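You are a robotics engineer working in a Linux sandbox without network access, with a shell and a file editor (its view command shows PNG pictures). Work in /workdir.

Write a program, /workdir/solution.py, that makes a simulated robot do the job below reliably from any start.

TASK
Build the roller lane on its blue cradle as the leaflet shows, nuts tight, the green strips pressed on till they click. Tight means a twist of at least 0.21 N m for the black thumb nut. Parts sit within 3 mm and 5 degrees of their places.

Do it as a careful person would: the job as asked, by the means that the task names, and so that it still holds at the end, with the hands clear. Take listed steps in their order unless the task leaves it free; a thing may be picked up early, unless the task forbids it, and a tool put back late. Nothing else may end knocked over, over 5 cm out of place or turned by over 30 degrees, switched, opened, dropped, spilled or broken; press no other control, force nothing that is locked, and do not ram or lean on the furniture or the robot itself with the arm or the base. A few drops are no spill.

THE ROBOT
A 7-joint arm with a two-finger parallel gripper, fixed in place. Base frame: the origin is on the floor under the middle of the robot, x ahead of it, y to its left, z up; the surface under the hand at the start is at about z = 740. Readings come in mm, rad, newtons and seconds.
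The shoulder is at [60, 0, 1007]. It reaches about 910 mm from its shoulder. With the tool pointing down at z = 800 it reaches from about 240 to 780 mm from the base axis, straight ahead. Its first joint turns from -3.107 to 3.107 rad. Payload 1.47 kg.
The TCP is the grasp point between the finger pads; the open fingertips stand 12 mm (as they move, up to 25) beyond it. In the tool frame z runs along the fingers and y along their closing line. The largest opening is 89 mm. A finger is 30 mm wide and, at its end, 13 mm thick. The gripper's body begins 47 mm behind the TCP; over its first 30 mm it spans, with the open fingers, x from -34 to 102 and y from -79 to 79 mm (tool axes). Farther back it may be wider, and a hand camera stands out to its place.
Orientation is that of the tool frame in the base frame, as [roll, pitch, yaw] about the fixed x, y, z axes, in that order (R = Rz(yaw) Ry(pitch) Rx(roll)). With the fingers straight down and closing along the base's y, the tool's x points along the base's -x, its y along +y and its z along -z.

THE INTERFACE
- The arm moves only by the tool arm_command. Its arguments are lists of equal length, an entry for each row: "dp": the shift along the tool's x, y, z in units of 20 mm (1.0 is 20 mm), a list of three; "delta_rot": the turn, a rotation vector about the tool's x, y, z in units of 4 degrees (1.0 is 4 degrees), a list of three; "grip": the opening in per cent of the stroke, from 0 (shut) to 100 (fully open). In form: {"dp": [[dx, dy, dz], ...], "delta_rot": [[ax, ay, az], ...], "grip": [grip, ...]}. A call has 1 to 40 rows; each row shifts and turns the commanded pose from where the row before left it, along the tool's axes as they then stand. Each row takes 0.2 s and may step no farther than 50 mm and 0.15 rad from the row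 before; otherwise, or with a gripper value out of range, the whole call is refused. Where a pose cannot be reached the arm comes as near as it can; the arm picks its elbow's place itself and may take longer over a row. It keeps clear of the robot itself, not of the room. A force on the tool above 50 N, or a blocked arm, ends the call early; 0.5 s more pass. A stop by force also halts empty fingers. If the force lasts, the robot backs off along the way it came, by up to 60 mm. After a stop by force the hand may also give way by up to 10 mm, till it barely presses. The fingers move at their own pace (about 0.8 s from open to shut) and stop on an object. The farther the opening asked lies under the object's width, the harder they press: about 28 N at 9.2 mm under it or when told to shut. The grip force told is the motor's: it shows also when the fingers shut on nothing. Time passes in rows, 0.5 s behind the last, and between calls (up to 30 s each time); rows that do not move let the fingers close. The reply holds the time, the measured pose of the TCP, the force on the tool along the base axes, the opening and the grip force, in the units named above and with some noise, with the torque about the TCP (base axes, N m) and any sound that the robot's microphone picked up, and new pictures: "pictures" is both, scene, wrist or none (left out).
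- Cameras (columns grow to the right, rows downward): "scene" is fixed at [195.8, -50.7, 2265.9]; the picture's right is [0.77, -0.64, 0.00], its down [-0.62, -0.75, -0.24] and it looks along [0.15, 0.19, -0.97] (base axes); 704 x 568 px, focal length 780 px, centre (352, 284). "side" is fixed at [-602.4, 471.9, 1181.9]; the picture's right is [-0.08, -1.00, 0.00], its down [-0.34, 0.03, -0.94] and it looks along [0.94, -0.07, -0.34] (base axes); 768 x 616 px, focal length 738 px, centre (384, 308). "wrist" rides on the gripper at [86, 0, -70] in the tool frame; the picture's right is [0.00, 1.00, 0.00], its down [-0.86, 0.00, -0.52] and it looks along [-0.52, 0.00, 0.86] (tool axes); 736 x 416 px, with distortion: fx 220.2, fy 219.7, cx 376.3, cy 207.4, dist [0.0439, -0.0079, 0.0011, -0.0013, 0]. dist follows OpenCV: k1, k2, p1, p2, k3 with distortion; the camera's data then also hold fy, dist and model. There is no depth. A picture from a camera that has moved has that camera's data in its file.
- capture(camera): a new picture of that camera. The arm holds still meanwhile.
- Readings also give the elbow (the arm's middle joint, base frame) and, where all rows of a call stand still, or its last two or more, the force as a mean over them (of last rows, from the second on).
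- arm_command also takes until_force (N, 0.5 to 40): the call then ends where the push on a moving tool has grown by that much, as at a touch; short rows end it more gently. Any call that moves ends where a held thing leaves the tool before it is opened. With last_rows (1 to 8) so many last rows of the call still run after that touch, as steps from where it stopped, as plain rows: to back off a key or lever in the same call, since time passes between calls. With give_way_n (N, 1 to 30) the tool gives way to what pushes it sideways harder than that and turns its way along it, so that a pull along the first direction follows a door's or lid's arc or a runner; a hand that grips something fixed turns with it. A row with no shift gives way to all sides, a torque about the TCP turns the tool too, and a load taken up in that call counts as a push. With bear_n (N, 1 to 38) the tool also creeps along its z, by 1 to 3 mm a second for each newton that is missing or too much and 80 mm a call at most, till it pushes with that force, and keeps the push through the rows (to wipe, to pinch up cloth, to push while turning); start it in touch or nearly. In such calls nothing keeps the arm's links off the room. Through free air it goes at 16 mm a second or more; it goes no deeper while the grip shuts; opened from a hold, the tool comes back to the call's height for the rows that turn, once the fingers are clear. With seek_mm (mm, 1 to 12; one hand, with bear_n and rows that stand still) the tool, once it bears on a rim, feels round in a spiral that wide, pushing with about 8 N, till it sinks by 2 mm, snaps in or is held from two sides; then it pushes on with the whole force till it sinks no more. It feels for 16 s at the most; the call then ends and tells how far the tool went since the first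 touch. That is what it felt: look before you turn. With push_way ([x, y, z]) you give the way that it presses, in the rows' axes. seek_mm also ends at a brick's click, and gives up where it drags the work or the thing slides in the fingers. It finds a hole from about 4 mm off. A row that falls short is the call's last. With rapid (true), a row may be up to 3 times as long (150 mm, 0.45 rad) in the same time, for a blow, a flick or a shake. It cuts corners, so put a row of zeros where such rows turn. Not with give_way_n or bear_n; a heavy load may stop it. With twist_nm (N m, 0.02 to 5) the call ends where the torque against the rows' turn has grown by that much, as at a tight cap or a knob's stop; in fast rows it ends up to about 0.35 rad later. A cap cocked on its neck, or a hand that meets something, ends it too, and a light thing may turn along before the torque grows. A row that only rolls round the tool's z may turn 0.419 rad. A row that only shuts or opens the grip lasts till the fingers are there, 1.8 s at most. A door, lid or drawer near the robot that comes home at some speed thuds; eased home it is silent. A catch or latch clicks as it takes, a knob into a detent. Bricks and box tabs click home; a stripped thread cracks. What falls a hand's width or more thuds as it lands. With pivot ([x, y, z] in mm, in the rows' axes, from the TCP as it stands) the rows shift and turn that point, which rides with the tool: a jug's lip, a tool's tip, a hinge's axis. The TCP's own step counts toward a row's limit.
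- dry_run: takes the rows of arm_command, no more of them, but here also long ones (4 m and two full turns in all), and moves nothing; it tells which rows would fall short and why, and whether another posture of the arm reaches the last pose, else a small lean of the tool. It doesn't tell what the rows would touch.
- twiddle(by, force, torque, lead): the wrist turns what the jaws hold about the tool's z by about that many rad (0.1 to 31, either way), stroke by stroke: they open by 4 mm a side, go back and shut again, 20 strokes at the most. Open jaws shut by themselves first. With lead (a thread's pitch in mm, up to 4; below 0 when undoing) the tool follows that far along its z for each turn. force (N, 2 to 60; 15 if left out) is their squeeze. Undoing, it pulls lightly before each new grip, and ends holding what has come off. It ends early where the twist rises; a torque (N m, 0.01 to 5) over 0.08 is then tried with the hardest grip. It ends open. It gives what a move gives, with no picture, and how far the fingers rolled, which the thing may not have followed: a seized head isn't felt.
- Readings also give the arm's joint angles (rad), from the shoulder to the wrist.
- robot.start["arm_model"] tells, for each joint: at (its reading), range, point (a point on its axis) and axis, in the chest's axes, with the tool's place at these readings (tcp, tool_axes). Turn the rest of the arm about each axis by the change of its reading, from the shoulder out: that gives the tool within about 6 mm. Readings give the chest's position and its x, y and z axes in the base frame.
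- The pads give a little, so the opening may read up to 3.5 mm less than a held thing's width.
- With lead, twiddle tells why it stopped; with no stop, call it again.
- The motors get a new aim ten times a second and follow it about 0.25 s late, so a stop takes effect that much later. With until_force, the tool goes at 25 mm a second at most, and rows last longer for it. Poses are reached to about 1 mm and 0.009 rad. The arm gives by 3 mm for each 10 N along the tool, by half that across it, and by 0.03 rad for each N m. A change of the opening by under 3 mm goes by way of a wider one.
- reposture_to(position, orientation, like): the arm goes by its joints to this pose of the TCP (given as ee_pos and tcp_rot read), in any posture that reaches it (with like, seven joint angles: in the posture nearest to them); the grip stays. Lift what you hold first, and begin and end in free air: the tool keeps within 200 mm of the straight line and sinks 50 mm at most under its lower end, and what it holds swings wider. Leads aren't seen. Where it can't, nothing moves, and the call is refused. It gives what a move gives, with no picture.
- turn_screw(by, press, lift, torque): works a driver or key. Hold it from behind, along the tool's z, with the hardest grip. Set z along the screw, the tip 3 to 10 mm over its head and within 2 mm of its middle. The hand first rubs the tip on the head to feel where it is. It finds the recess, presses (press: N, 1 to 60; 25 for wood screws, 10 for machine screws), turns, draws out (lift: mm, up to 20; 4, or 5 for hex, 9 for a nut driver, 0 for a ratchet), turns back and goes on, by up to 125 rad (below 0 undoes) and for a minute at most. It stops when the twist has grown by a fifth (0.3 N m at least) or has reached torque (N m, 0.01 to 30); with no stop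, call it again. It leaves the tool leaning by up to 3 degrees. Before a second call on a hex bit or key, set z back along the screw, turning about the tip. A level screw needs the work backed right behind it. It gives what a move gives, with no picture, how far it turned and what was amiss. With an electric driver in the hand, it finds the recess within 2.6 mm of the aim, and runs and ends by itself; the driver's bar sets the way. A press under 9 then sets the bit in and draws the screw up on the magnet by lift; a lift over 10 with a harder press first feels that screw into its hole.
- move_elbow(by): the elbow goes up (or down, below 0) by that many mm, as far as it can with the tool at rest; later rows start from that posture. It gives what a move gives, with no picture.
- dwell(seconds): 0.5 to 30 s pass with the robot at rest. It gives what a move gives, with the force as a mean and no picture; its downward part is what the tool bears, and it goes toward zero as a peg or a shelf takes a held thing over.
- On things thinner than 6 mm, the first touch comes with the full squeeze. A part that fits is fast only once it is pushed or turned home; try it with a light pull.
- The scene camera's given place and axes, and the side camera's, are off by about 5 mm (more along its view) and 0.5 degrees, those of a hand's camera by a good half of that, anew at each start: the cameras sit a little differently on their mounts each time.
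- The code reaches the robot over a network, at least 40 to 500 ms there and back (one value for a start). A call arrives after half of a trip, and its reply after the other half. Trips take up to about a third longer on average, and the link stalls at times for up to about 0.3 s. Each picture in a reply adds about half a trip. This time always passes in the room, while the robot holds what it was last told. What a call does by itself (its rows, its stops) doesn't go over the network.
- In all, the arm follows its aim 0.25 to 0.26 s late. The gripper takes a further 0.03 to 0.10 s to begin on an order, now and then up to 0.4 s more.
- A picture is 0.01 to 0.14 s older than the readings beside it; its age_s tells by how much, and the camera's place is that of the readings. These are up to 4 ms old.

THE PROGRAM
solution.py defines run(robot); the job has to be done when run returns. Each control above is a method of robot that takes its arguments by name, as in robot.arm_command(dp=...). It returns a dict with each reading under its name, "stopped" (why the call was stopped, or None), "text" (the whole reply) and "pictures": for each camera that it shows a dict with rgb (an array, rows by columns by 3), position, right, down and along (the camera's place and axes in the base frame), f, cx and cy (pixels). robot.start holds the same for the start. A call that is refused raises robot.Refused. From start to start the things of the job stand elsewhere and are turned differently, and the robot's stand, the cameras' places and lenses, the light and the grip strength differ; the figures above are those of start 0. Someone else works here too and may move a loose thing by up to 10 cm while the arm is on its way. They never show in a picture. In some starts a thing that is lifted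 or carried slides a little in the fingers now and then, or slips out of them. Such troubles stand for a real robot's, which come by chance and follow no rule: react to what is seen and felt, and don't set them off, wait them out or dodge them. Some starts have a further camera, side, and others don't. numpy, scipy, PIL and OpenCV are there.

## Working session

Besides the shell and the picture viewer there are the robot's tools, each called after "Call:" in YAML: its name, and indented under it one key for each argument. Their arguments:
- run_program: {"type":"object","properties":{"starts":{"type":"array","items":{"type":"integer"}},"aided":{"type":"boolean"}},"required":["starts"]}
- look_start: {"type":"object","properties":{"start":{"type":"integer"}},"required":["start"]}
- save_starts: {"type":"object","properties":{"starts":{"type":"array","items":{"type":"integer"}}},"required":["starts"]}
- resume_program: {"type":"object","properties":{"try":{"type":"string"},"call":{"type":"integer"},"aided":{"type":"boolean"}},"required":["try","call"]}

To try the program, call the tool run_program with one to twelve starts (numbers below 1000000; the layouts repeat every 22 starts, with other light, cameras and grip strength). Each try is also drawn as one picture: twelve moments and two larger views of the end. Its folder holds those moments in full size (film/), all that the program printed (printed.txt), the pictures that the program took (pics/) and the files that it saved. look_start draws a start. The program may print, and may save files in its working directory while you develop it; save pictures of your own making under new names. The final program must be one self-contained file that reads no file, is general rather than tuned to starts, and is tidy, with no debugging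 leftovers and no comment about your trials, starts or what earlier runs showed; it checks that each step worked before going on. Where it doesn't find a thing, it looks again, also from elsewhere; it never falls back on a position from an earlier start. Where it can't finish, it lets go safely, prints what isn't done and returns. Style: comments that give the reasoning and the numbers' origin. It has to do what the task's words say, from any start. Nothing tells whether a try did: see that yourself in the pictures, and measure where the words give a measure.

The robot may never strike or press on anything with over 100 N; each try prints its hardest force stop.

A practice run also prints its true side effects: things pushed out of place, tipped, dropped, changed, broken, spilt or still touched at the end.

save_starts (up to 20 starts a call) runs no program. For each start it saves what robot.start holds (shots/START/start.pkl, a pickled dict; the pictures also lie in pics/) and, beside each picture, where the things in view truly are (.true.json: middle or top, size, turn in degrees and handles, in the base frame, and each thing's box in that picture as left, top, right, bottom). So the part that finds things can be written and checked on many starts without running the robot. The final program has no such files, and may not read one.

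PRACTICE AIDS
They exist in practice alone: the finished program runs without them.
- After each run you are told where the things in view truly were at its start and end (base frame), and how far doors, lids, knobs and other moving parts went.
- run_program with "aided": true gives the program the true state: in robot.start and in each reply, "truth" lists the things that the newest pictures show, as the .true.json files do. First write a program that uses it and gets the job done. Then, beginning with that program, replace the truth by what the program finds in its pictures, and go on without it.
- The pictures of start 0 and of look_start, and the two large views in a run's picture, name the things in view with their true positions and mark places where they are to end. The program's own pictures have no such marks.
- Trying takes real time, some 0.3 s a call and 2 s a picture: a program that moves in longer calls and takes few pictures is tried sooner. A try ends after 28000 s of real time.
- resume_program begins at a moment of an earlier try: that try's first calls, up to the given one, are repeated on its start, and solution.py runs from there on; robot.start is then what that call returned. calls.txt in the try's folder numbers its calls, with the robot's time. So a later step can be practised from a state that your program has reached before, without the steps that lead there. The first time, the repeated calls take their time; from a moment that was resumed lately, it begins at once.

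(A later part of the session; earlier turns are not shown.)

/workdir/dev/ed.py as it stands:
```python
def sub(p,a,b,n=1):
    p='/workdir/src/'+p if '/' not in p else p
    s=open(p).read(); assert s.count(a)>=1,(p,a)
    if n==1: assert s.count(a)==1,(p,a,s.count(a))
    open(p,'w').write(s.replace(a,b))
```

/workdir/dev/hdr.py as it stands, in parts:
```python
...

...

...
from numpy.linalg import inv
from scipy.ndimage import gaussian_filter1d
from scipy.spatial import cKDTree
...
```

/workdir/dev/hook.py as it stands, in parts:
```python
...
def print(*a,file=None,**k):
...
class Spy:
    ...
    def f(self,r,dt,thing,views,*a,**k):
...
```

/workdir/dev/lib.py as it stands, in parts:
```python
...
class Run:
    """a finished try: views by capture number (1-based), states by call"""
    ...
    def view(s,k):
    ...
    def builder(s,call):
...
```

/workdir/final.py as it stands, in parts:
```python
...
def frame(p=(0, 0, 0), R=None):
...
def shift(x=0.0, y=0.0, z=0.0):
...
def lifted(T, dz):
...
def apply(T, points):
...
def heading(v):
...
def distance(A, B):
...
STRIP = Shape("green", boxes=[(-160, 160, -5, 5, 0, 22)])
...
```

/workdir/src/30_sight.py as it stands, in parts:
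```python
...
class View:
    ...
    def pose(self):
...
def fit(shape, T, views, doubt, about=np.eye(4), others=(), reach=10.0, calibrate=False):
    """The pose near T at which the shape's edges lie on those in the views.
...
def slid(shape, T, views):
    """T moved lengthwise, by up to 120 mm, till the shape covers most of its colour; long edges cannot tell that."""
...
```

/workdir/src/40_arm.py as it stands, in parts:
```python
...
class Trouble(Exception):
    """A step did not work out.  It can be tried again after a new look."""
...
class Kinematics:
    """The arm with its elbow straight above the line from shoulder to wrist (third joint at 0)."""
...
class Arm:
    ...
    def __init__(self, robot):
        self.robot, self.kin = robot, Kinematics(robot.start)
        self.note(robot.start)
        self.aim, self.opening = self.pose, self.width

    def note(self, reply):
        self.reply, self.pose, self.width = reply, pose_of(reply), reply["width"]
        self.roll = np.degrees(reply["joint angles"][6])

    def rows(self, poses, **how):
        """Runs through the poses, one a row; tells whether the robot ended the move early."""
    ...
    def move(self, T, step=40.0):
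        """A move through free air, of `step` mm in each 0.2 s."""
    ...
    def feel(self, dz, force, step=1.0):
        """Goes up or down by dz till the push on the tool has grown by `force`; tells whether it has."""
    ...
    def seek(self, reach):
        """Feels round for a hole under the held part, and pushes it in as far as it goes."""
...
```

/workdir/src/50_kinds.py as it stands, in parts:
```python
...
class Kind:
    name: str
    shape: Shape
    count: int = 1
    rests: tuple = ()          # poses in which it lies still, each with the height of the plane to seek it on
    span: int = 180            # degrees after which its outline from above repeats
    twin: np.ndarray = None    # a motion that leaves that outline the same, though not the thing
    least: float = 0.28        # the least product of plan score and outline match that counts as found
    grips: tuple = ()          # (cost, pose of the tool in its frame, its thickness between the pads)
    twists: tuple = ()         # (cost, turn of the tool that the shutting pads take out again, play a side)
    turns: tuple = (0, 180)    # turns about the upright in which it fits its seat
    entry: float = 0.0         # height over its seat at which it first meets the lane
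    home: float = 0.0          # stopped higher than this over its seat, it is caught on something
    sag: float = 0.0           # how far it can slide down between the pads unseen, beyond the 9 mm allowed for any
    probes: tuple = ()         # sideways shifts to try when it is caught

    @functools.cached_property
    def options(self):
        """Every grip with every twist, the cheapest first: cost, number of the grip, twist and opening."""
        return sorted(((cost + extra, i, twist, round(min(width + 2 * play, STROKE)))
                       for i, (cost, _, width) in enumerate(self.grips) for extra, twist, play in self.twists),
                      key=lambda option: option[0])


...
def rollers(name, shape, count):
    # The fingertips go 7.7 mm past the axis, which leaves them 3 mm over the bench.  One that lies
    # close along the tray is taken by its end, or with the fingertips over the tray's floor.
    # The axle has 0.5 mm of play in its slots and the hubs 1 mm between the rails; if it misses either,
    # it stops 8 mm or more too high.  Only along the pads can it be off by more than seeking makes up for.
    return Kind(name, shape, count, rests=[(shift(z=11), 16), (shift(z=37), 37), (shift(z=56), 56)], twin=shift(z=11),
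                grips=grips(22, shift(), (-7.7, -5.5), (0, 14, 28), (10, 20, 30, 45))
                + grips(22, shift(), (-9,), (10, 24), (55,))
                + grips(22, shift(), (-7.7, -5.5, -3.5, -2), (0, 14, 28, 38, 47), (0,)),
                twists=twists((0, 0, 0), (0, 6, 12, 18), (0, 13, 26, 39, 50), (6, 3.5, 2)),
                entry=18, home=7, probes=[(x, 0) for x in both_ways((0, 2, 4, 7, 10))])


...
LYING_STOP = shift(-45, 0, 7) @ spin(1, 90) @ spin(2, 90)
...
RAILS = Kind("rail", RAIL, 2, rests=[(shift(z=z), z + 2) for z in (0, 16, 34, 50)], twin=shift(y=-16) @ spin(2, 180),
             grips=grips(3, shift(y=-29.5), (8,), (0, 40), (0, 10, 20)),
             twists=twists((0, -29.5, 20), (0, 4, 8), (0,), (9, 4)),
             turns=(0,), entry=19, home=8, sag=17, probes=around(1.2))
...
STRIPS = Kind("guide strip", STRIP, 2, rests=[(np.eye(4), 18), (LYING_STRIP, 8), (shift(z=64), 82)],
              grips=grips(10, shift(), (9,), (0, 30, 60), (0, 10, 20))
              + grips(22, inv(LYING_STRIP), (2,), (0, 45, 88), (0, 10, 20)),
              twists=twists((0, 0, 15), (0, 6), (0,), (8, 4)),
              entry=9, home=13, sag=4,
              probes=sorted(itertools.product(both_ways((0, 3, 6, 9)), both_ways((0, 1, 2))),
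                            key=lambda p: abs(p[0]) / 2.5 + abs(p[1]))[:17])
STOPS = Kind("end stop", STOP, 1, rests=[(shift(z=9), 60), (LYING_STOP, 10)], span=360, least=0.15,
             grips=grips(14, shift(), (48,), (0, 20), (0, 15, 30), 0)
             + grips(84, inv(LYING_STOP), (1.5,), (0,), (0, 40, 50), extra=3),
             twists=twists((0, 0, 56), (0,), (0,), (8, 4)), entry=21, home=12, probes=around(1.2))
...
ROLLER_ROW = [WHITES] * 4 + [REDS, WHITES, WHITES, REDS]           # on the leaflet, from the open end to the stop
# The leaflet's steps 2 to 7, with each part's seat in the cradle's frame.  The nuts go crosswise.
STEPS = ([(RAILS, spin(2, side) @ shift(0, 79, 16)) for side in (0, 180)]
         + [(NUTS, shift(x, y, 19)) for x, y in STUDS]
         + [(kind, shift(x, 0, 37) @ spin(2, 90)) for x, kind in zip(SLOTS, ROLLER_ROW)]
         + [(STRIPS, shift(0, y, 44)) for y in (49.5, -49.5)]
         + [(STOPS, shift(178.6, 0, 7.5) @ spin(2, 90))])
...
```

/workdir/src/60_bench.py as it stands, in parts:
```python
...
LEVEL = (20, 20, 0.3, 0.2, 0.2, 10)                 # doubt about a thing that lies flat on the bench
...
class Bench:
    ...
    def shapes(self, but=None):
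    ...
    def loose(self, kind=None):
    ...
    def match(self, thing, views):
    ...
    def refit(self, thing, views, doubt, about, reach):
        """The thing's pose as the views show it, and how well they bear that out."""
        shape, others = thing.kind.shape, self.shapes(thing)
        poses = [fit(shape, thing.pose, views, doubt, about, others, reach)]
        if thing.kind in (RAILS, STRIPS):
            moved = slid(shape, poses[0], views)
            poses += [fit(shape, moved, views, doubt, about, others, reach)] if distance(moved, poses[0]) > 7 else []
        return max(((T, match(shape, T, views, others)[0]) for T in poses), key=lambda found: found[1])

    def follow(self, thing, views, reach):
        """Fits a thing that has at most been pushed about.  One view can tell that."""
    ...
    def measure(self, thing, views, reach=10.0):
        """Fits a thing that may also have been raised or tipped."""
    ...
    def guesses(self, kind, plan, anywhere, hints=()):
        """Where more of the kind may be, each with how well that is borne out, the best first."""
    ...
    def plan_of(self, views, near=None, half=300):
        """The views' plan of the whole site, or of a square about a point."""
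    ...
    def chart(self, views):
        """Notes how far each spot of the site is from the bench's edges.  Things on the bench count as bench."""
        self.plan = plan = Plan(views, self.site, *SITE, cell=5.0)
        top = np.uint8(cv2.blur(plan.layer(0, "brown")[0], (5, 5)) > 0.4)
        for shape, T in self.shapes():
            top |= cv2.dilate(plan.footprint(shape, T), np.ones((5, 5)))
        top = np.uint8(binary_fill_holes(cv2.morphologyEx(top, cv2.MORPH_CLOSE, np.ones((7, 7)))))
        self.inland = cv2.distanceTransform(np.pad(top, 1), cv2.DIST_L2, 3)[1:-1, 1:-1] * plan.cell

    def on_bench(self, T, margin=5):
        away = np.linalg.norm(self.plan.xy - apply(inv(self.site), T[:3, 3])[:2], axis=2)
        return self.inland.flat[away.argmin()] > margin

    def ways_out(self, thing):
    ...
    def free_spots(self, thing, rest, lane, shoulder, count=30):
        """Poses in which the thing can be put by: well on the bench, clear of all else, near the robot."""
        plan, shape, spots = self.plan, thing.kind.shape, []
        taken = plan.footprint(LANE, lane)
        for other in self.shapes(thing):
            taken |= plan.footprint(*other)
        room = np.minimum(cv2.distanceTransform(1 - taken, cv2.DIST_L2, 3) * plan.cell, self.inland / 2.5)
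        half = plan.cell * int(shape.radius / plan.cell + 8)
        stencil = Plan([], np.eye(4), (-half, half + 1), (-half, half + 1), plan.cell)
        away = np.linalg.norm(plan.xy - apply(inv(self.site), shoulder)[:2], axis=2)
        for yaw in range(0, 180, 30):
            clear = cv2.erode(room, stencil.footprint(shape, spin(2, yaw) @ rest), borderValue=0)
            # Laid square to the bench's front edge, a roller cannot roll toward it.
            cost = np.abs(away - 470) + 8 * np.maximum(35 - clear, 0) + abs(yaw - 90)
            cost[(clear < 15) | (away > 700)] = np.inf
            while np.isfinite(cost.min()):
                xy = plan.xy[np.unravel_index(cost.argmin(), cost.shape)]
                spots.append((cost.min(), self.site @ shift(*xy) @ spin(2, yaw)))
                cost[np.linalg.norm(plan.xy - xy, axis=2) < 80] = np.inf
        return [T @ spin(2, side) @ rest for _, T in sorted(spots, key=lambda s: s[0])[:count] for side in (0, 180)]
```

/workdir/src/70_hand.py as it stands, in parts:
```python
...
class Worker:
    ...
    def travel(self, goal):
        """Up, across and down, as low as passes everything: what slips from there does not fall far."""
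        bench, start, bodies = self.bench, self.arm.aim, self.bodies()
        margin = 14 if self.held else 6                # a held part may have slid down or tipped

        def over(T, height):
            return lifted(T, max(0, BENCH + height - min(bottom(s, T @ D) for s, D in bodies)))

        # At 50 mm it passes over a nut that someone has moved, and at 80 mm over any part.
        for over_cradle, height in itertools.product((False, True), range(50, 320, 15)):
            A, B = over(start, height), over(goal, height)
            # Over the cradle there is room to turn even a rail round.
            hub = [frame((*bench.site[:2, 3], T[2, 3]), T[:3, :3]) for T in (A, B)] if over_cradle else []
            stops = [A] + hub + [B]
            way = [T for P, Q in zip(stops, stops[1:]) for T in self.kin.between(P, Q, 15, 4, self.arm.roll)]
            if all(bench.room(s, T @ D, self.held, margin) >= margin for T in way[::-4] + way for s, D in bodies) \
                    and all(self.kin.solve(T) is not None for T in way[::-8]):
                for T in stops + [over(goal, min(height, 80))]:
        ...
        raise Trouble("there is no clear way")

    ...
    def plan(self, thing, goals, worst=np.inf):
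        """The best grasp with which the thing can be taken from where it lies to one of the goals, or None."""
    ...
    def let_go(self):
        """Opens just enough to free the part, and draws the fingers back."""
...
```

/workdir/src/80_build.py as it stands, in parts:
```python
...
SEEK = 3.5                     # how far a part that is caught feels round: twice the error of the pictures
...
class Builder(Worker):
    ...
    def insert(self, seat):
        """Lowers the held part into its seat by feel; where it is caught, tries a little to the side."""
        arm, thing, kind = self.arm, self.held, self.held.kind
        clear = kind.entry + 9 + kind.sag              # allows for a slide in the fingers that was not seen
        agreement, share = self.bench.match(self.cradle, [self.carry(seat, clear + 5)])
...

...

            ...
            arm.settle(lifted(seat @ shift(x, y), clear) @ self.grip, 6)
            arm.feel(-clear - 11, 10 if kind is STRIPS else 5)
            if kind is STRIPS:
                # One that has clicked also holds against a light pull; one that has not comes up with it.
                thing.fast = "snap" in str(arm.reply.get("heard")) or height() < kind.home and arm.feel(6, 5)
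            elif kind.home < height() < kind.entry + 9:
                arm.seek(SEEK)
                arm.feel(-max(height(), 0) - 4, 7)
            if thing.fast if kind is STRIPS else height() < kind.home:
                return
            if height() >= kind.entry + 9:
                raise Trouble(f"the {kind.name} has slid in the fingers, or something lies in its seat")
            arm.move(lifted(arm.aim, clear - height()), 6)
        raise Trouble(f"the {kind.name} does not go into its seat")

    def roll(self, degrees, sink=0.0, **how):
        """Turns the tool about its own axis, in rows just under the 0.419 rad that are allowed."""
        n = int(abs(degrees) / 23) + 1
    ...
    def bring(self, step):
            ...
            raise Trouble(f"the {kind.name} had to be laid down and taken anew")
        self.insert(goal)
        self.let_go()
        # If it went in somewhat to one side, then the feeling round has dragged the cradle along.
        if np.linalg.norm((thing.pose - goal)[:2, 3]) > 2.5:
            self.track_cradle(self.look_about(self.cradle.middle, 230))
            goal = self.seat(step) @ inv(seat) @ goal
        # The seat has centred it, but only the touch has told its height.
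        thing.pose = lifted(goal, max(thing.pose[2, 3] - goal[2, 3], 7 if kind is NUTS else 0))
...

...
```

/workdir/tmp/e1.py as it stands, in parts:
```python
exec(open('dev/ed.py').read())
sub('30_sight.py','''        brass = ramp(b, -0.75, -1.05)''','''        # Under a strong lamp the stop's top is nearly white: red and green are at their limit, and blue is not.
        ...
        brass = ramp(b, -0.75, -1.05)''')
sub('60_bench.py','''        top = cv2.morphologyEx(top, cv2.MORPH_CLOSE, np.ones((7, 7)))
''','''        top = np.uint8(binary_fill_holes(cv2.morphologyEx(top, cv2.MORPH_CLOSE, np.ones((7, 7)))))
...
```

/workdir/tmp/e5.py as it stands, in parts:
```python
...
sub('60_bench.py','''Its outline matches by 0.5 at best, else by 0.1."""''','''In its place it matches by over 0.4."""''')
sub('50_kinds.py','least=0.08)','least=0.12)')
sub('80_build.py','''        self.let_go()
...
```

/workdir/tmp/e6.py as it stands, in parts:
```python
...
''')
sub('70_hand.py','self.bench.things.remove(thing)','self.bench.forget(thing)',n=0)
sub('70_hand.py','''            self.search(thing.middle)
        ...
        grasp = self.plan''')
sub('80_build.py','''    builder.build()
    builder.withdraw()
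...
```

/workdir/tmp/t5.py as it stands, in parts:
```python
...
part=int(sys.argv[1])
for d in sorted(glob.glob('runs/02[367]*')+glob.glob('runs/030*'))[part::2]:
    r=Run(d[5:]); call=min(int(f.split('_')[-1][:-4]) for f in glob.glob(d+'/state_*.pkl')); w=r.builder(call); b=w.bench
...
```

```bash
cd /workdir; for s in 030_start254 031_start257 031_start264 023_start229; do echo == $s; sed -n '/STEP 15/,/STEP 17/p' runs/$s/log.txt | grep -E "feel True|Part|snap|STEP|measure 3 guide|cradle \[" | cut -c1-130 | sed 's/arm_ n=.*heard/heard/'; done
```

```text
== 030_start254
1590 #789 p164 ==== STEP 15 guide strip
1605 #801 p170   follow 6 cradle [-0.1 -2.9 -0.8] y0.5 p0.2 r-0.1 m0.59 moved 0.4 
1620 #809 p173   measure 3 guide strip [396.5  27.4   0.4] y91.3 p-0.1 r-0.1 m0.96 moved 2.1 
      1656.2 #827 arm_ n=34 {'until_force': 10} p=[430.5, 330.2, 818.6] F=[2.6, -2.0, 0.3] M=[0.01, 0.04, -0.08] w=10.1 q3=0.14 q7
1656 #827 p175   feel True [ 2.2 46.7 43.9] y0.6 p0.1 r0.1 F [2.6, -2.0, 0.3] M [0.01, 0.04, -0.08]
1669 #835 p178   measure 3 guide strip [-0.  48.2 43.2] y0.5 p0.2 r2.4 m0.76 moved 1.7 
1669 #835 p178 ==== STEP 16 guide strip
1683 #843 p181   measure 3 guide strip [503.1  35.2   0.5] y96.0 p-0.1 r-0.1 m0.98 moved 2.2 
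1715 #857 p183   feel True [ -0.7 -52.5  43.8] y0.5 p0.1 r-0.4 F [-0.8, -0.3, -0.2] M [-0.01, 0.02, 0.14]
1725 #861 p183   feel True [ -0.3 -51.5  49.6] y0.3 p-0.0 r-0.5 F [-0.4, -0.4, 1.8] M [0.2, 0.26, 0.13]
1739 #868 p183   feel True [  0.  -52.8  43.7] y0.5 p0.2 r-0.2 F [-0.4, 1.3, 0.2] M [0.04, -0.03, 0.01]
      1750.6 #872 arm_ n=34 {'until_force': 10} p=[358.2, 262.7, 819.5] F=[-0.1, -0.3, 0.4] M=[-0.01, -0.1, -0.03] w=9.8 q3=0.34 q
1751 #872 p183   feel True [  3.2 -52.2  44.1] y0.5 p0.2 r-0.1 F [-0.1, -0.3, 0.4] M [-0.01, -0.1, -0.03]
1764 #880 p186   measure 3 guide strip [  0.7 -51.6  43.2] y0.6 p0.0 r0.2 m0.81 moved 0.9 
1764 #880 p186 ==== STEP 17 end stop
== 031_start257
1301 #693 p129 ==== STEP 15 guide strip
1317 #705 p135   follow 6 cradle [ 5.5 -2.1  0.2] y0.4 p0.1 r0.1 m0.55 moved 0.3 
1332 #713 p138   measure 3 guide strip [360.6 227.4   0.1] y81.9 p0.1 r0.0 m0.99 moved 1.6 
      1362.8 #730 arm_ n=34 {'until_force': 10} p=[450.8, 96.6, 817.5] F=[-0.7, -0.3, 0.2] M=[0.06, 0.0, 0.0] w=10.1 q3=0.43 q7=-1
1363 #730 p140   feel True [ 3.8 46.8 44.1] y-179.4 p0.2 r-0.1 F [-0.7, -0.3, 0.2] M [0.06, 0.0, 0.0]
1373 #738 p143   measure 3 guide strip [ 5.1 47.1 44.2] y-179.4 p-0.1 r1.1 m0.85 moved 0.2 
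1373 #738 p143 ==== STEP 16 guide strip
1384 #746 p146   measure 3 guide strip [444.6 147.1   0.3] y88.7 p0.1 r0.1 m0.99 moved 2.3 
1413 #761 p148   feel True [  5.1 -51.9  49.2] y-179.6 p0.2 r-0.2 F [0.6, -0.8, -0.3] M [0.01, -0.01, 0.06]
1425 #766 p148   feel True [  6.5 -52.6  43.8] y-179.4 p-0.3 r0.2 F [0.7, -0.4, -0.1] M [-0.03, -0.05, 0.09]
1435 #771 p148   feel True [  5.5 -51.1  50.2] y-179.6 p-0.1 r0.2 F [0.5, 0.4, 1.1] M [0.01, 0.0, -0.01]
      1447.0 #777 arm_ n=34 {'until_force': 10} p=[351.3, 101.7, 818.3] F=[-0.6, 0.4, 0.3] M=[-0.03, -0.03, 0.14] w=10.0 q3=0.58 q
1447 #777 p148   feel True [  3.2 -52.8  44.3] y-179.3 p-0.3 r-0.1 F [-0.6, 0.4, 0.3] M [-0.03, -0.03, 0.14]
1458 #785 p151   follow 3 cradle [ 5.6 -2.4  0.2] y0.5 p0.1 r0.1 m0.64 moved 0.3 
1464 #791 p154   measure 3 guide strip [  5.7 -52.1  44.6] y-179.1 p0.1 r1.3 m0.82 moved 0.5 
1464 #791 p154 ==== STEP 17 end stop
== 031_start264
1462 #765 p151 ==== STEP 15 guide strip
1478 #777 p157   follow 6 cradle [ 1.5  0.2 -0.1] y-0.2 p0.2 r-0.1 m0.61 moved 0.3 
1492 #785 p160   measure 3 guide strip [417.9 152.7   0.7] y93.9 p-0.1 r-0.1 m0.99 moved 1.8 
1529 #806 p162   feel True [ 0.6 49.7 45.3] y-0.2 p0.1 r0.0 F [-1.1, 0.4, 0.8] M [0.24, 0.27, 0.1]
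1543 #813 p162   feel True [ 0.7 49.8 45.5] y-0.2 p0.1 r0.0 F [-0.3, 0.2, -0.7] M [0.04, 0.0, 0.01]
1557 #820 p162   feel True [ 1.4 49.4 45.2] y-0.2 p0.1 r0.0 F [-0.1, 0.6, 1.2] M [0.27, 0.27, 0.09]
      1568.3 #824 arm_ n=34 {'until_force': 10} p=[397.0, 295.7, 818.9] F=[-0.8, 0.2, 0.1] M=[-0.01, 0.0, 0.03] w=10.1 q3=0.13 q7=
1568 #824 p162   feel True [ 4.3 49.3 45.7] y-0.2 p0.1 r0.0 F [-0.8, 0.2, 0.1] M [-0.01, 0.0, 0.03]
1581 #832 p165   follow 3 cradle [ 1.4  0.1 -0.1] y-0.2 p0.3 r-0.1 m0.68 moved 0.2 
1590 #838 p168   measure 3 guide strip [ 2.7 51.1 43.9] y-0.2 p0.1 r2.2 m0.71 moved 1.9 
1590 #838 p168 ==== STEP 16 guide strip
1602 #846 p171   measure 3 guide strip [514.8  45.2   1.2] y99.9 p-0.1 r-0.1 m0.99 moved 0.9 
      1635.7 #862 arm_ n=34 {'until_force': 10} p=[325.4, 227.8, 817.6] F=[1.0, -3.1, 1.3] M=[0.05, 0.01, 0.13] w=10.1 q3=0.48 q7=
1636 #862 p173   feel True [  1.8 -49.4  44.6] y-0.5 p0.2 r-0.2 F [1.0, -3.1, 1.3] M [0.05, 0.01, 0.13]
1647 #870 p176   measure 3 guide strip [  0.1 -48.9  45.1] y-0.3 p0.0 r-2.4 m0.86 moved 1.4 
1647 #870 p176 ==== STEP 17 end stop
== 023_start229
1348 #770 p161 ==== STEP 15 guide strip
1362 #782 p167   follow 6 cradle [ 1.5 -3.3 -0.4] y0.4 p0.1 r-0.1 m0.54 moved 0.3 
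1376 #790 p170   measure 3 guide strip [349.8  66.3  -0.3] y91.8 p-0.1 r0.1 m0.99 moved 0.4 
      1403.3 #807 arm_ n=30 {'until_force': 10} p=[358.3, 402.9, 817.6] F=[-2.5, 0.0, -2.6] M=[0.07, 0.07, 0.05] w=10.1 q3=0.52 q7
1403 #807 p172   feel True [ 0.7 45.9 43.7] y-179.8 p0.0 r0.1 F [-2.5, 0.0, -2.6] M [0.07, 0.07, 0.05]
1414 #815 p175   measure 3 guide strip [ 1.5 46.4 44. ] y-179.7 p0.0 r1.1 m0.76 moved 0.7 
1414 #815 p175 ==== STEP 16 guide strip
1425 #823 p178   measure 3 guide strip [417.4  58.5  -0.3] y82.2 p-0.1 r0.1 m0.98 moved 0.1 
1453 #841 p180   feel True [  2.4 -52.5  50. ] y-179.8 p-0.1 r0.1 F [-0.9, -1.2, 2.1] M [-0.04, 0.03, 0.02]
1464 #848 p180   feel True [  1.7 -52.4  50. ] y-179.8 p-0.1 r0.1 F [-0.2, -0.4, 0.5] M [0.02, 0.04, 0.03]
1472 #852 p180   feel True [ -0.6 -51.8  50.1] y-179.8 p-0.2 r0.1 F [-0.5, -0.3, 0.1] M [-0.01, -0.03, 0.02]
1483 #859 p180   feel True [  4.5 -53.4  43.9] y-179.5 p-0.3 r0.1 F [0.7, -0.1, 1.5] M [-0.31, -0.37, -0.05]
1494 #865 p180   feel True [ -4.2 -53.2  48.7] y-179.5 p0.3 r0.2 F [0.2, 0.3, -0.3] M [0.0, -0.01, 0.03]
1502 #869 p180   feel True [  7.6 -52.3  49.7] y-179.4 p0.0 r0.1 F [-0.2, 0.2, 0.2] M [0.01, 0.02, 0.03]
1513 #875 p180   feel True [ -7.  -53.6  43.9] y-179.3 p-0.3 r0.1 F [-0.5, -1.0, 0.9] M [0.14, 0.16, 0.09]
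1524 #882 p180   feel True [ 10.8 -52.4  49.4] y-179.6 p0.2 r0.1 F [0.2, 0.5, 1.5] M [0.04, 0.11, 0.04]
Part 16 (guide strip): the guide strip does not go into its seat.
1544 #891 p181   feel True [417.4  58.6  -0. ] y82.5 p-0.3 r-0.0 F [0.6, -0.7, 2.5] M [-0.32, 0.42, -0.04]
1554 #900 p184   follow 3 cradle [ 1.2 -3.4 -0.3] y0.4 p0.1 r-0.1 m0.62 moved 0.3 
1554 #900 p184 ==== STEP 16 guide strip
1563 #908 p187   measure 3 guide strip [416.4  58.9  -0.1] y82.5 p-0.1 r0.1 m0.97 moved 1.0 
      1591.1 #925 arm_ n=30 {'until_force': 10} p=[288.6, 332.1, 818.0] F=[-0.4, 0.0, -0.3] M=[0.03, 0.03, 0.11] w=10.0 q3=0.59 q7
1591 #925 p189   feel True [  1.4 -53.4  44.6] y-179.4 p0.1 r0.1 F [-0.4, 0.0, -0.3] M [0.03, 0.03, 0.11]
1601 #933 p192   measure 3 guide strip [  1.9 -53.   43.6] y-179.2 p-0.0 r0.8 m0.76 moved 0.4 
1601 #933 p192 ==== STEP 17 end stop
```

```bash
cd /workdir; export OMP_NUM_THREADS=1 OPENBLAS_NUM_THREADS=1; cat > tmp/e2.py <<'E'
exec(open('dev/ed.py').read())
sub('/workdir/dev/hdr.py','from scipy.ndimage import gaussian_filter1d','from scipy.ndimage import binary_fill_holes, gaussian_filter1d')
sub('40_arm.py','''        self.robot, self.kin = robot, Kinematics(robot.start)
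''','''        self.robot, self.kin, self.snaps = robot, Kinematics(robot.start), 0
''')
sub('40_arm.py','''        self.roll = np.degrees(reply["joint angles"][6])
''','''        self.roll = np.degrees(reply["joint angles"][6])
        self.snaps += "snap" in str(reply.get("heard"))
''')
sub('50_kinds.py','''    sag: float = 0.0 ''','''    press: float = 0.0         # N with which it is pushed home if it has entered and still sticks
    sag: float = 0.0 ''')
sub('50_kinds.py','entry=18, home=7, probes','entry=18, home=7, press=16, probes')
sub('50_kinds.py','entry=9, home=13, sag=4,','entry=9, home=4, press=20, sag=4,')
sub('50_kinds.py','for y in (49.5, -49.5)]','for y in (50.1, -50.1)]')
sub('50_kinds.py','''The nuts go crosswise.
''','''The nuts go crosswise.
# The strips follow the rails, which end up 0.6 mm outward on their studs.
''')
sub('60_bench.py','''        poses = [fit(shape, thing.pose, views, doubt, about, others, reach)]
        if thing.kind in (RAILS, STRIPS):
            moved = slid(shape, poses[0], views)
            poses += [fit(shape, moved, views, doubt, about, others, reach)] if distance(moved, poses[0]) > 7 else []
        return max(((T, match(shape, T, views, others)[0]) for T in poses), key=lambda found: found[1])
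''','''        T = fit(shape, thing.pose, views, doubt, about, others, reach)
        agreement, moved = match(shape, T, views, others)[0], T
        if thing.kind in (RAILS, STRIPS):
            moved = slid(shape, T, views)
        if distance(moved, T) > 7:
            moved = fit(shape, moved, views, doubt, about, others, reach)
            better = match(shape, moved, views, others)[0]
            if better > agreement + 0.015:          # else its ends are out of sight, and nothing speaks for a slide
                return moved, better
        return T, agreement
''')
sub('60_bench.py','''    def on_bench(self, T, margin=5):
        away = np.linalg.norm(self.plan.xy - apply(inv(self.site), T[:3, 3])[:2], axis=2)
        return self.inland.flat[away.argmin()] > margin
''','''    def away_from(self, point):
        """How far each spot of the chart is from the point."""
        return np.linalg.norm(self.plan.xy - apply(inv(self.site), point)[:2], axis=2)

    def on_bench(self, T, margin=5):
        return self.inland.flat[self.away_from(T[:3, 3]).argmin()] > margin

    def inshore(self, T, margin=140):
        """T, moved level to the nearest spot that is about that far from the bench's edges."""
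        cost = self.away_from(T[:3, 3]) - 2 * np.minimum(self.inland, margin)
        spot = apply(self.site, (*self.plan.xy.reshape(-1, 2)[cost.argmin()], 0))
        moved = frame((*spot[:2], T[2, 3]), T[:3, :3])
        return moved if distance(moved, T) > 20 else T
''')
sub('60_bench.py','''        away = np.linalg.norm(plan.xy - apply(inv(self.site), shoulder)[:2], axis=2)
''','''        away = self.away_from(shoulder)
''')
sub('60_bench.py','''Things on the bench count as bench."""''','''Things on it, known or not, count as bench."""''')
sub('70_hand.py','''        # At 50 mm it passes over a nut that someone has moved, and at 80 mm over any part.
        for over_cradle, height in itertools.product((False, True), range(50, 320, 15)):
            A, B = over(start, height), over(goal, height)
            # Over the cradle there is room to turn even a rail round.
            hub = [frame((*bench.site[:2, 3], T[2, 3]), T[:3, :3]) for T in (A, B)] if over_cradle else []
            stops = [A] + hub + [B]
''','''        def over_cradle(T):                            # there is room there to turn even a rail round
            return frame((*bench.site[:2, 3], T[2, 3]), T[:3, :3])

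        # At 50 mm it passes over a nut that someone has moved, and at 80 mm over any part.
        routes = list(itertools.product((np.copy, over_cradle), range(50, 320, 15)))
        # What can roll is not carried along the bench's edge, where it would end up on the floor.
        if self.held and self.held.kind.shape.cylinders and distance(start, goal) > 150:
            routes = [(bench.inshore, height) for height in range(50, 115, 15)] + routes
        for detour, height in routes:
            A, B = over(start, height), over(goal, height)
            stops = [A, detour(A), detour(B), B]
''')
sub('80_build.py','''            arm.feel(-clear - 11, 10 if kind is STRIPS else 5)
            if kind is STRIPS:
                # One that has clicked also holds against a light pull; one that has not comes up with it.
                thing.fast = "snap" in str(arm.reply.get("heard")) or height() < kind.home and arm.feel(6, 5)
            elif kind.home < height() < kind.entry + 9:
                arm.seek(SEEK)
                arm.feel(-max(height(), 0) - 4, 7)
            if thing.fast if kind is STRIPS else height() < kind.home:
                return
            if height() >= kind.entry + 9:
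                raise Trouble(f"the {kind.name} has slid in the fingers, or something lies in its seat")
            arm.move(lifted(arm.aim, clear - height()), 6)
''','''            arm.feel(-clear - 11, 10 if kind is STRIPS else 5)
            if kind is not STRIPS and kind.home < height() < kind.entry + 9:
                arm.seek(SEEK)
                arm.feel(-max(height(), 0) - 4, 7)
            if kind.press and height() < kind.home and (arm.snaps == snaps if kind is STRIPS else height() > 2):
                arm.feel(-max(height(), 0) - 8, kind.press)            # the arm gives by 6 mm at 20 N
            # Only the click tells that a strip is on: one that is merely jammed also holds against a light pull.
            thing.fast = arm.snaps > snaps
            if thing.fast if kind is STRIPS else height() < kind.home:
                return
            if height() >= kind.entry + 9:
                raise Trouble(f"the {kind.name} has slid in the fingers, or something lies in its seat")
            if arm.feel(clear - height(), 10, 4):
                self.let_go()
                raise Trouble(f"the {kind.name} is jammed and has to be taken anew")
''')
sub('80_build.py','''        arm, thing, kind = self.arm, self.held, self.held.kind
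        clear =''','''        arm, thing, kind, snaps = self.arm, self.held, self.held.kind, self.arm.snaps
        clear =''')
sub('80_build.py','''        self.insert(goal)
        self.let_go()
        # If it went in somewhat to one side, then the feeling round has dragged the cradle along.
''','''        self.insert(goal)
        if kind is RAILS:
            # With the play of their holes, the rails could pinch the rollers' hubs; so each is drawn outward.
            self.arm.move(frame(2.5 * goal[:3, 1]) @ self.arm.aim, 1)
        self.let_go()
        # If it has ended up somewhat to one side, then it has dragged the cradle along.
''')
E
python tmp/e2.py; ./mk.sh; awk 'length>120{print FILENAME": "FNR}' src/*.py; sed -i "s#glob.glob('runs/02\[367\]\*')+glob.glob('runs/030\*')#glob.glob('runs/023*')+glob.glob('runs/03[01]*')#" tmp/t5.py; cat > tmp/t9.py <<'E'
exec(open('dev/lib.py').read())
for d in sorted(glob.glob('runs/03[01]*')):
    r=Run(d[5:]); call=min(int(f.split('_')[-1][:-4]) for f in glob.glob(d+'/state_*.pkl')); w=r.builder(call); b=w.bench
    print(d[-3:],[round(b.inland.flat[b.away_from(apply(b.site,(x,y,0))).argmin()]) for x,y in ((-140,0),(140,0),(-100,-79),(100,-79))],[(inv(b.site)@b.inshore(b.site@shift(x,y,60)))[:2,3] for x,y in ((236,-110),(-100,-79),(0,0))])
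E
python tmp/t9.py; (python tmp/t5.py 0 > o1.txt & python tmp/t5.py 1 > o2.txt; wait); sort o1.txt o2.txt
```

```text
src/60_bench.py: 195
246 [153, 148, 76, 72] [array([235.08,  -9.98]), array([-99.92, -14.98]), array([0., 0.])]
247 [148, 148, 76, 72] [array([235.04, -10.02]), array([-99.96, -15.02]), array([-0.,  0.])]
248 [148, 145, 72, 69] [array([244.93,  -9.99]), array([-100.07,   -9.99]), array([0., 0.])]
249 [148, 148, 72, 72] [array([234.91,  -9.99]), array([-100.09,   -9.99]), array([ 0., -0.])]
250 [153, 153, 76, 76] [array([234.98, -15.  ]), array([-100.02,  -15.  ]), array([0., 0.])]
251 [148, 148, 76, 74] [array([235.11,  -9.97]), array([-94.89, -14.97]), array([0., 0.])]
252 [148, 148, 72, 72] [array([234.9 ,  -9.97]), array([-100.1 ,   -9.97]), array([ 0., -0.])]
253 [148, 143, 72, 67] [array([234.95, -10.01]), array([-100.05,  -10.01]), array([-0.,  0.])]
254 [148, 148, 72, 72] [array([234.92,  -9.96]), array([-100.08,   -9.96]), array([-0.,  0.])]
255 [143, 143, 69, 67] [array([234.88,  -4.99]), array([-90.12,  -9.99]), array([-0., -0.])]
256 [153, 148, 76, 72] [array([234.93,  -9.97]), array([-100.07,  -14.97]), array([0., 0.])]
257 [119, 105, 38, 29] [array([215.02,  34.98]), array([-124.98,   24.98]), array([ 0.02, 24.98])]
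258 [148, 148, 76, 72] [array([235.07, -10.02]), array([-99.93, -15.02]), array([-0.,  0.])]
259 [148, 148, 72, 72] [array([234.99,  -9.98]), array([-85.01, -14.98]), array([0., 0.])]
260 [148, 148, 72, 72] [array([235.07, -10.01]), array([-99.93, -10.01]), array([ 0., -0.])]
261 [148, 143, 72, 67] [array([235.07,  -4.98]), array([-99.93,  -9.98]), array([0., 0.])]
262 [153, 140, 76, 72] [array([210.14, -20.01]), array([-99.86, -15.01]), array([0., 0.])]
263 [148, 148, 72, 72] [array([249.94,  -9.98]), array([-100.06,   -9.98]), array([0., 0.])]
264 [148, 148, 72, 72] [array([234.92,  -9.98]), array([-100.08,   -9.98]), array([-0.,  0.])]
265 [148, 148, 72, 72] [array([235.11,  -9.96]), array([-99.89,  -9.96]), array([ 0., -0.])]
266 [148, 148, 72, 72] [array([234.92,  -9.99]), array([-100.08,   -9.99]), array([ 0., -0.])]
267 [148, 148, 72, 72] [array([234.99,  -9.98]), array([-100.01,   -9.98]), array([ 0., -0.])]
220 | rail 0.66/0.15 | leaf 0.38/0.04 | stri 0.80/0.03 | stop 0.30/0.06 | roll 0.69/0.00 | roll 0.46/0.22 | nut 0.55/0.13 | tray 0.39/0.03
221 | rail 0.80/0.17 | leaf 0.43/0.04 | stri 0.76/0.00 | stop 0.39/0.00 | roll 0.44/0.00 | roll 0.43/0.18 | nut 0.63/0.11 | tray 0.54/0.00
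222 | rail 0.49/0.21 | leaf 0.39/0.02 | stri 0.70/0.04 | stop 0.50/0.00 | roll 0.72/0.00 | roll 0.38/0.12 | nut 0.42/0.07 | tray 0.57/0.03
223 | rail 0.50/0.19 | leaf 0.40/0.00 | stri 0.75/0.00 | stop 0.38/0.00 | roll 0.67/0.00 | roll 0.24/0.20 | nut 0.55/0.06 | tray 0.38/0.02
224 | rail 0.77/0.19 | leaf 0.41/0.03 | stri 0.61/0.00 | stop 0.55/0.00 | roll 0.77/0.00 | roll 0.36/0.11 | nut 0.61/0.14 | tray 0.53/0.03
225 | rail 0.79/0.18 | leaf 0.42/0.00 | stri 0.78/0.04 | stop 0.37/0.00 | roll 0.67/0.00 | roll 0.32/0.11 | nut 0.65/0.13 | tray 0.31/0.01
226 | rail 0.55/0.21 | leaf 0.43/0.03 | stri 0.73/0.06 | stop 0.34/0.04 | roll 0.41/0.00 | roll 0.30/0.26 | nut 0.38/0.13 | tray 0.37/0.01
227 | rail 0.61/0.18 | leaf 0.40/0.02 | stri 0.70/0.00 | stop 0.37/0.00 | roll 0.38/0.00 | roll 0.32/0.26 | nut 0.52/0.04 | tray 0.40/0.01
228 | rail 0.37/0.17 | leaf 0.41/0.05 | stri 0.60/0.04 | stop 0.35/0.00 | roll 0.62/0.00 | roll 0.38/0.20 | nut 0.37/0.13 | tray 0.43/0.01
229 | rail 0.72/0.18 | leaf 0.45/0.04 | stri 0.64/0.05 | stop 0.41/0.00 | roll 0.50/0.04 | roll 0.26/0.05 | nut 0.53/0.07 | tray 0.30/0.05
246 | rail 0.73/0.22 | leaf 0.42/0.02 | stri 0.65/0.00 | stop 0.47/0.00 | roll 0.78/0.00 | roll 0.33/0.31 | nut 0.50/0.12 | tray 0.49/0.03
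247 | rail 0.76/0.23 | leaf 0.44/0.00 | stri 0.83/0.04 | stop 0.36/0.00 | roll 0.67/0.00 | roll 0.35/0.13 | nut 0.35/0.10 | tray 0.00*/0.35
248 | rail 0.61/0.18 | leaf 0.42/0.03 | stri 0.71/0.06 | stop 0.33/0.03 | roll 0.41/0.00 | roll 0.24/0.14 | nut 0.36/0.13 | tray 0.30/0.02
249 | rail 0.73/0.17 | leaf 0.43/0.02 | stri 0.66/0.00 | stop 0.38/0.00 | roll 0.48/0.00 | roll 0.36/0.18 | nut 0.50/0.07 | tray 0.41/0.01
250 | rail 0.75/0.18 | leaf 0.39/0.06 | stri 0.71/0.03 | stop 0.32/0.00 | roll 0.52/0.00 | roll 0.39/0.13 | nut 0.64/0.11 | tray 0.39/0.02
251 | rail 0.76/0.18 | leaf 0.43/0.04 | stri 0.62/0.04 | stop 0.44/0.00 | roll 0.44/0.00 | roll 0.33/0.11 | nut 0.58/0.11 | tray 0.41/0.03
252 | rail 0.81/0.14 | leaf 0.40/0.03 | stri 0.79/0.00 | stop 0.31/0.07 | roll 0.48/0.00 | roll 0.38/0.20 | nut 0.47/0.10 | tray 0.40/0.00
253 | rail 0.81/0.18 | leaf 0.39/0.03 | stri 0.80/0.00 | stop 0.42/0.00 | roll 0.73/0.00 | roll 0.39/0.11 | nut 0.62/0.11 | tray 0.51/0.00
254 | rail 0.37/0.16 | leaf 0.31/0.05 | stri 0.69/0.00 | stop 0.52/0.00 | roll 0.44/0.08 | roll 0.34/0.16 | nut 0.37/0.12 | tray 0.37/0.01
255 | rail 0.53/0.16 | leaf 0.35/0.05 | stri 0.65/0.04 | stop 0.22/0.04 | roll 0.72/0.00 | roll 0.43/0.08 | nut 0.65/0.13 | tray 0.38/0.01
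256 | rail 0.78/0.24 | leaf 0.42/0.04 | stri 0.51/0.00 | stop 0.43/0.00 | roll 0.55/0.00 | roll 0.45/0.11 | nut 0.60/0.06 | tray 0.43/0.00
257 | rail 0.69/0.16 | leaf 0.44/0.01 | stri 0.75/0.02 | stop 0.40/0.00 | roll 0.45/0.00 | roll 0.39/0.21 | nut 0.49/0.07 | tray 0.48/0.01
258 | rail 0.83/0.17 | leaf 0.38/0.01 | stri 0.41/0.08 | stop 0.46/0.00 | roll 0.68/0.00 | roll 0.41/0.19 | nut 0.45/0.12 | tray 0.55/0.01
259 | rail 0.63/0.20 | leaf 0.39/0.03 | stri 0.72/0.00 | stop 0.34/0.03 | roll 0.50/0.00 | roll 0.41/0.16 | nut 0.51/0.08 | tray 0.32/0.01
260 | rail 0.79/0.18 | leaf 0.46/0.07 | stri 0.67/0.02 | stop 0.47/0.00 | roll 0.45/0.00 | roll 0.36/0.13 | nut 0.58/0.05 | tray 0.42/0.02
261 | rail 0.79/0.18 | leaf 0.42/0.02 | stri 0.66/0.00 | stop 0.48/0.00 | roll 0.58/0.00 | roll 0.42/0.10 | nut 0.52/0.10 | tray 0.44/0.01
262 | rail 0.62/0.13 | leaf 0.43/0.02 | stri 0.71/0.00 | stop 0.00*/0.28 | roll 0.66/0.00 | roll 0.60/0.10 | nut 0.59/0.08 | tray 0.47/0.00
263 | rail 0.81/0.18 | leaf 0.38/0.01 | stri 0.73/0.00 | stop 0.37/0.00 | roll 0.62/0.00 | roll 0.39/0.17 | nut 0.60/0.11 | tray 0.50/0.00
264 | rail 0.57/0.15 | leaf 0.35/0.04 | stri 0.82/0.03 | stop 0.39/0.06 | roll 0.76/0.00 | roll 0.51/0.16 | nut 0.48/0.13 | tray 0.46/0.00
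265 | rail 0.66/0.20 | leaf 0.39/0.02 | stri 0.76/0.00 | stop 0.41/0.00 | roll 0.41/0.00 | roll 0.37/0.18 | nut 0.54/0.08 | tray 0.43/0.03
266 | rail 0.52/0.23 | leaf 0.41/0.03 | stri 0.75/0.03 | stop 0.48/0.00 | roll 0.73/0.00 | roll 0.41/0.11 | nut 0.50/0.06 | tray 0.59/0.01
267 | rail 0.51/0.16 | leaf 0.39/0.02 | stri 0.74/0.00 | stop 0.39/0.00 | roll 0.65/0.00 | roll 0.15/0.22 | nut 0.73/0.12 | tray 0.35/0.02
```

```bash
cd /workdir; export OMP_NUM_THREADS=1 OPENBLAS_NUM_THREADS=1; cat > tmp/e3.py <<'E'
exec(open('dev/ed.py').read())
sub('50_kinds.py','''rests=[(shift(z=9), 60), (LYING_STOP, 10)], span=360, least=0.15,''','''rests=[(shift(z=9), 60), (shift(z=9), 35), (LYING_STOP, 10)], span=360, least=0.15,''')
sub('60_bench.py','''"""Notes how far each spot of the site is from the bench's edges.  Things on it, known or not, count as bench."""''','''"""Notes how far each spot of the site is from the bench's edges.  Whatever stands on it counts as bench."""''')
E
python tmp/e3.py; awk 'length>120{print FILENAME": "FNR}' src/*.py; cat > tmp/t6.py <<'E'
exec(open('dev/lib.py').read())
for name,call,k in (('031_start258',932,222),('031_start258',976,241),('031_start258',1023,249),('031_start260',820,183),('031_start260',971,230),('031_start265',774,163)):
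    r=Run(name); w=r.builder(call); b=w.bench; v=r.view(k); V=[r.view(j) for j in range(k-3,k)]
    t=min(b.loose(STRIPS),key=lambda t:np.linalg.norm(t.middle-v.tool[:3,3])); t.pose=b.measure(t,V)[0]
    T=fit(STRIP,t.pose,[v],LEVEL,frame(R=t.pose[:3,:3].T),b.shapes(t),15); M=fit(STRIP,slid(STRIP,T,[v]),[v],LEVEL,frame(R=t.pose[:3,:3].T),b.shapes(t),15)
    P,a=b.follow(t,[v],15)
    print(name,k,match(STRIP,T,[v],b.shapes(t)),match(STRIP,M,[v],b.shapes(t)),round(distance(M,T),1),'->',round(distance(P,t.pose),1))
r=Run('031_start262'); call=min(int(f.split('_')[-1][:-4]) for f in glob.glob(r.d+'/state_*.pkl')); w=r.builder(call); b=w.bench
V=[r.view(k) for k in range(2,13)]; b.chart(V)
for aw,W in ((False,V),(True,V),(True,[r.view(k) for k in range(13,19)])): print([(round(q,2),t.pose[:3,3],round(heading(t.pose[:3,0]))) for q,t in b.guesses(STOPS,b.plan_of(W),aw)])
E
python tmp/t6.py
```

```text
031_start258 222 (np.float64(0.9850746241182861), np.float64(0.8170731707317073)) (np.float64(0.9999999963555231), np.float64(0.8170731707317073)) 28.0 -> 1.8
031_start258 241 (np.float64(0.9850746241953616), np.float64(0.8170731707317073)) (np.float64(0.9999999964418219), np.float64(0.8170731707317073)) 28.1 -> 0.6
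031_start258 249 (np.float64(0.985294114902408), np.float64(0.8292682926829268)) (np.float64(0.9999999963656424), np.float64(0.8292682926829268)) 27.9 -> 1.5
031_start260 183 (np.float64(0.9852941149225033), np.float64(0.8292682926829268)) (np.float64(0.9999999964068774), np.float64(0.8170731707317073)) 26.0 -> 1.1
031_start260 230 (np.float64(0.9850746241170036), np.float64(0.8170731707317073)) (np.float64(0.9999999963596649), np.float64(0.8170731707317073)) 28.0 -> 0.9
031_start265 163 (np.float64(0.9852941148815513), np.float64(0.8292682926829268)) (np.float64(0.9926470552565511), np.float64(0.8292682926829268)) 25.9 -> 0.7
[(np.float64(0.28), array([638.45, 193.64, 760.57]), 58), (np.float64(0.04), array([592.94, 178.89, 749.01]), -29), (np.float64(0.02), array([617.74, 198.02, 753.44]), 50)]
[(np.float64(0.17), array([638.67, 193.35, 749.03]), 60), (np.float64(0.04), array([670.02, 216.45, 746.98]), -33)]
[(np.float64(0.19), array([638.69, 193.72, 749.08]), 60), (np.float64(0.05), array([629.85, 169.14, 752.67]), 143)]
```

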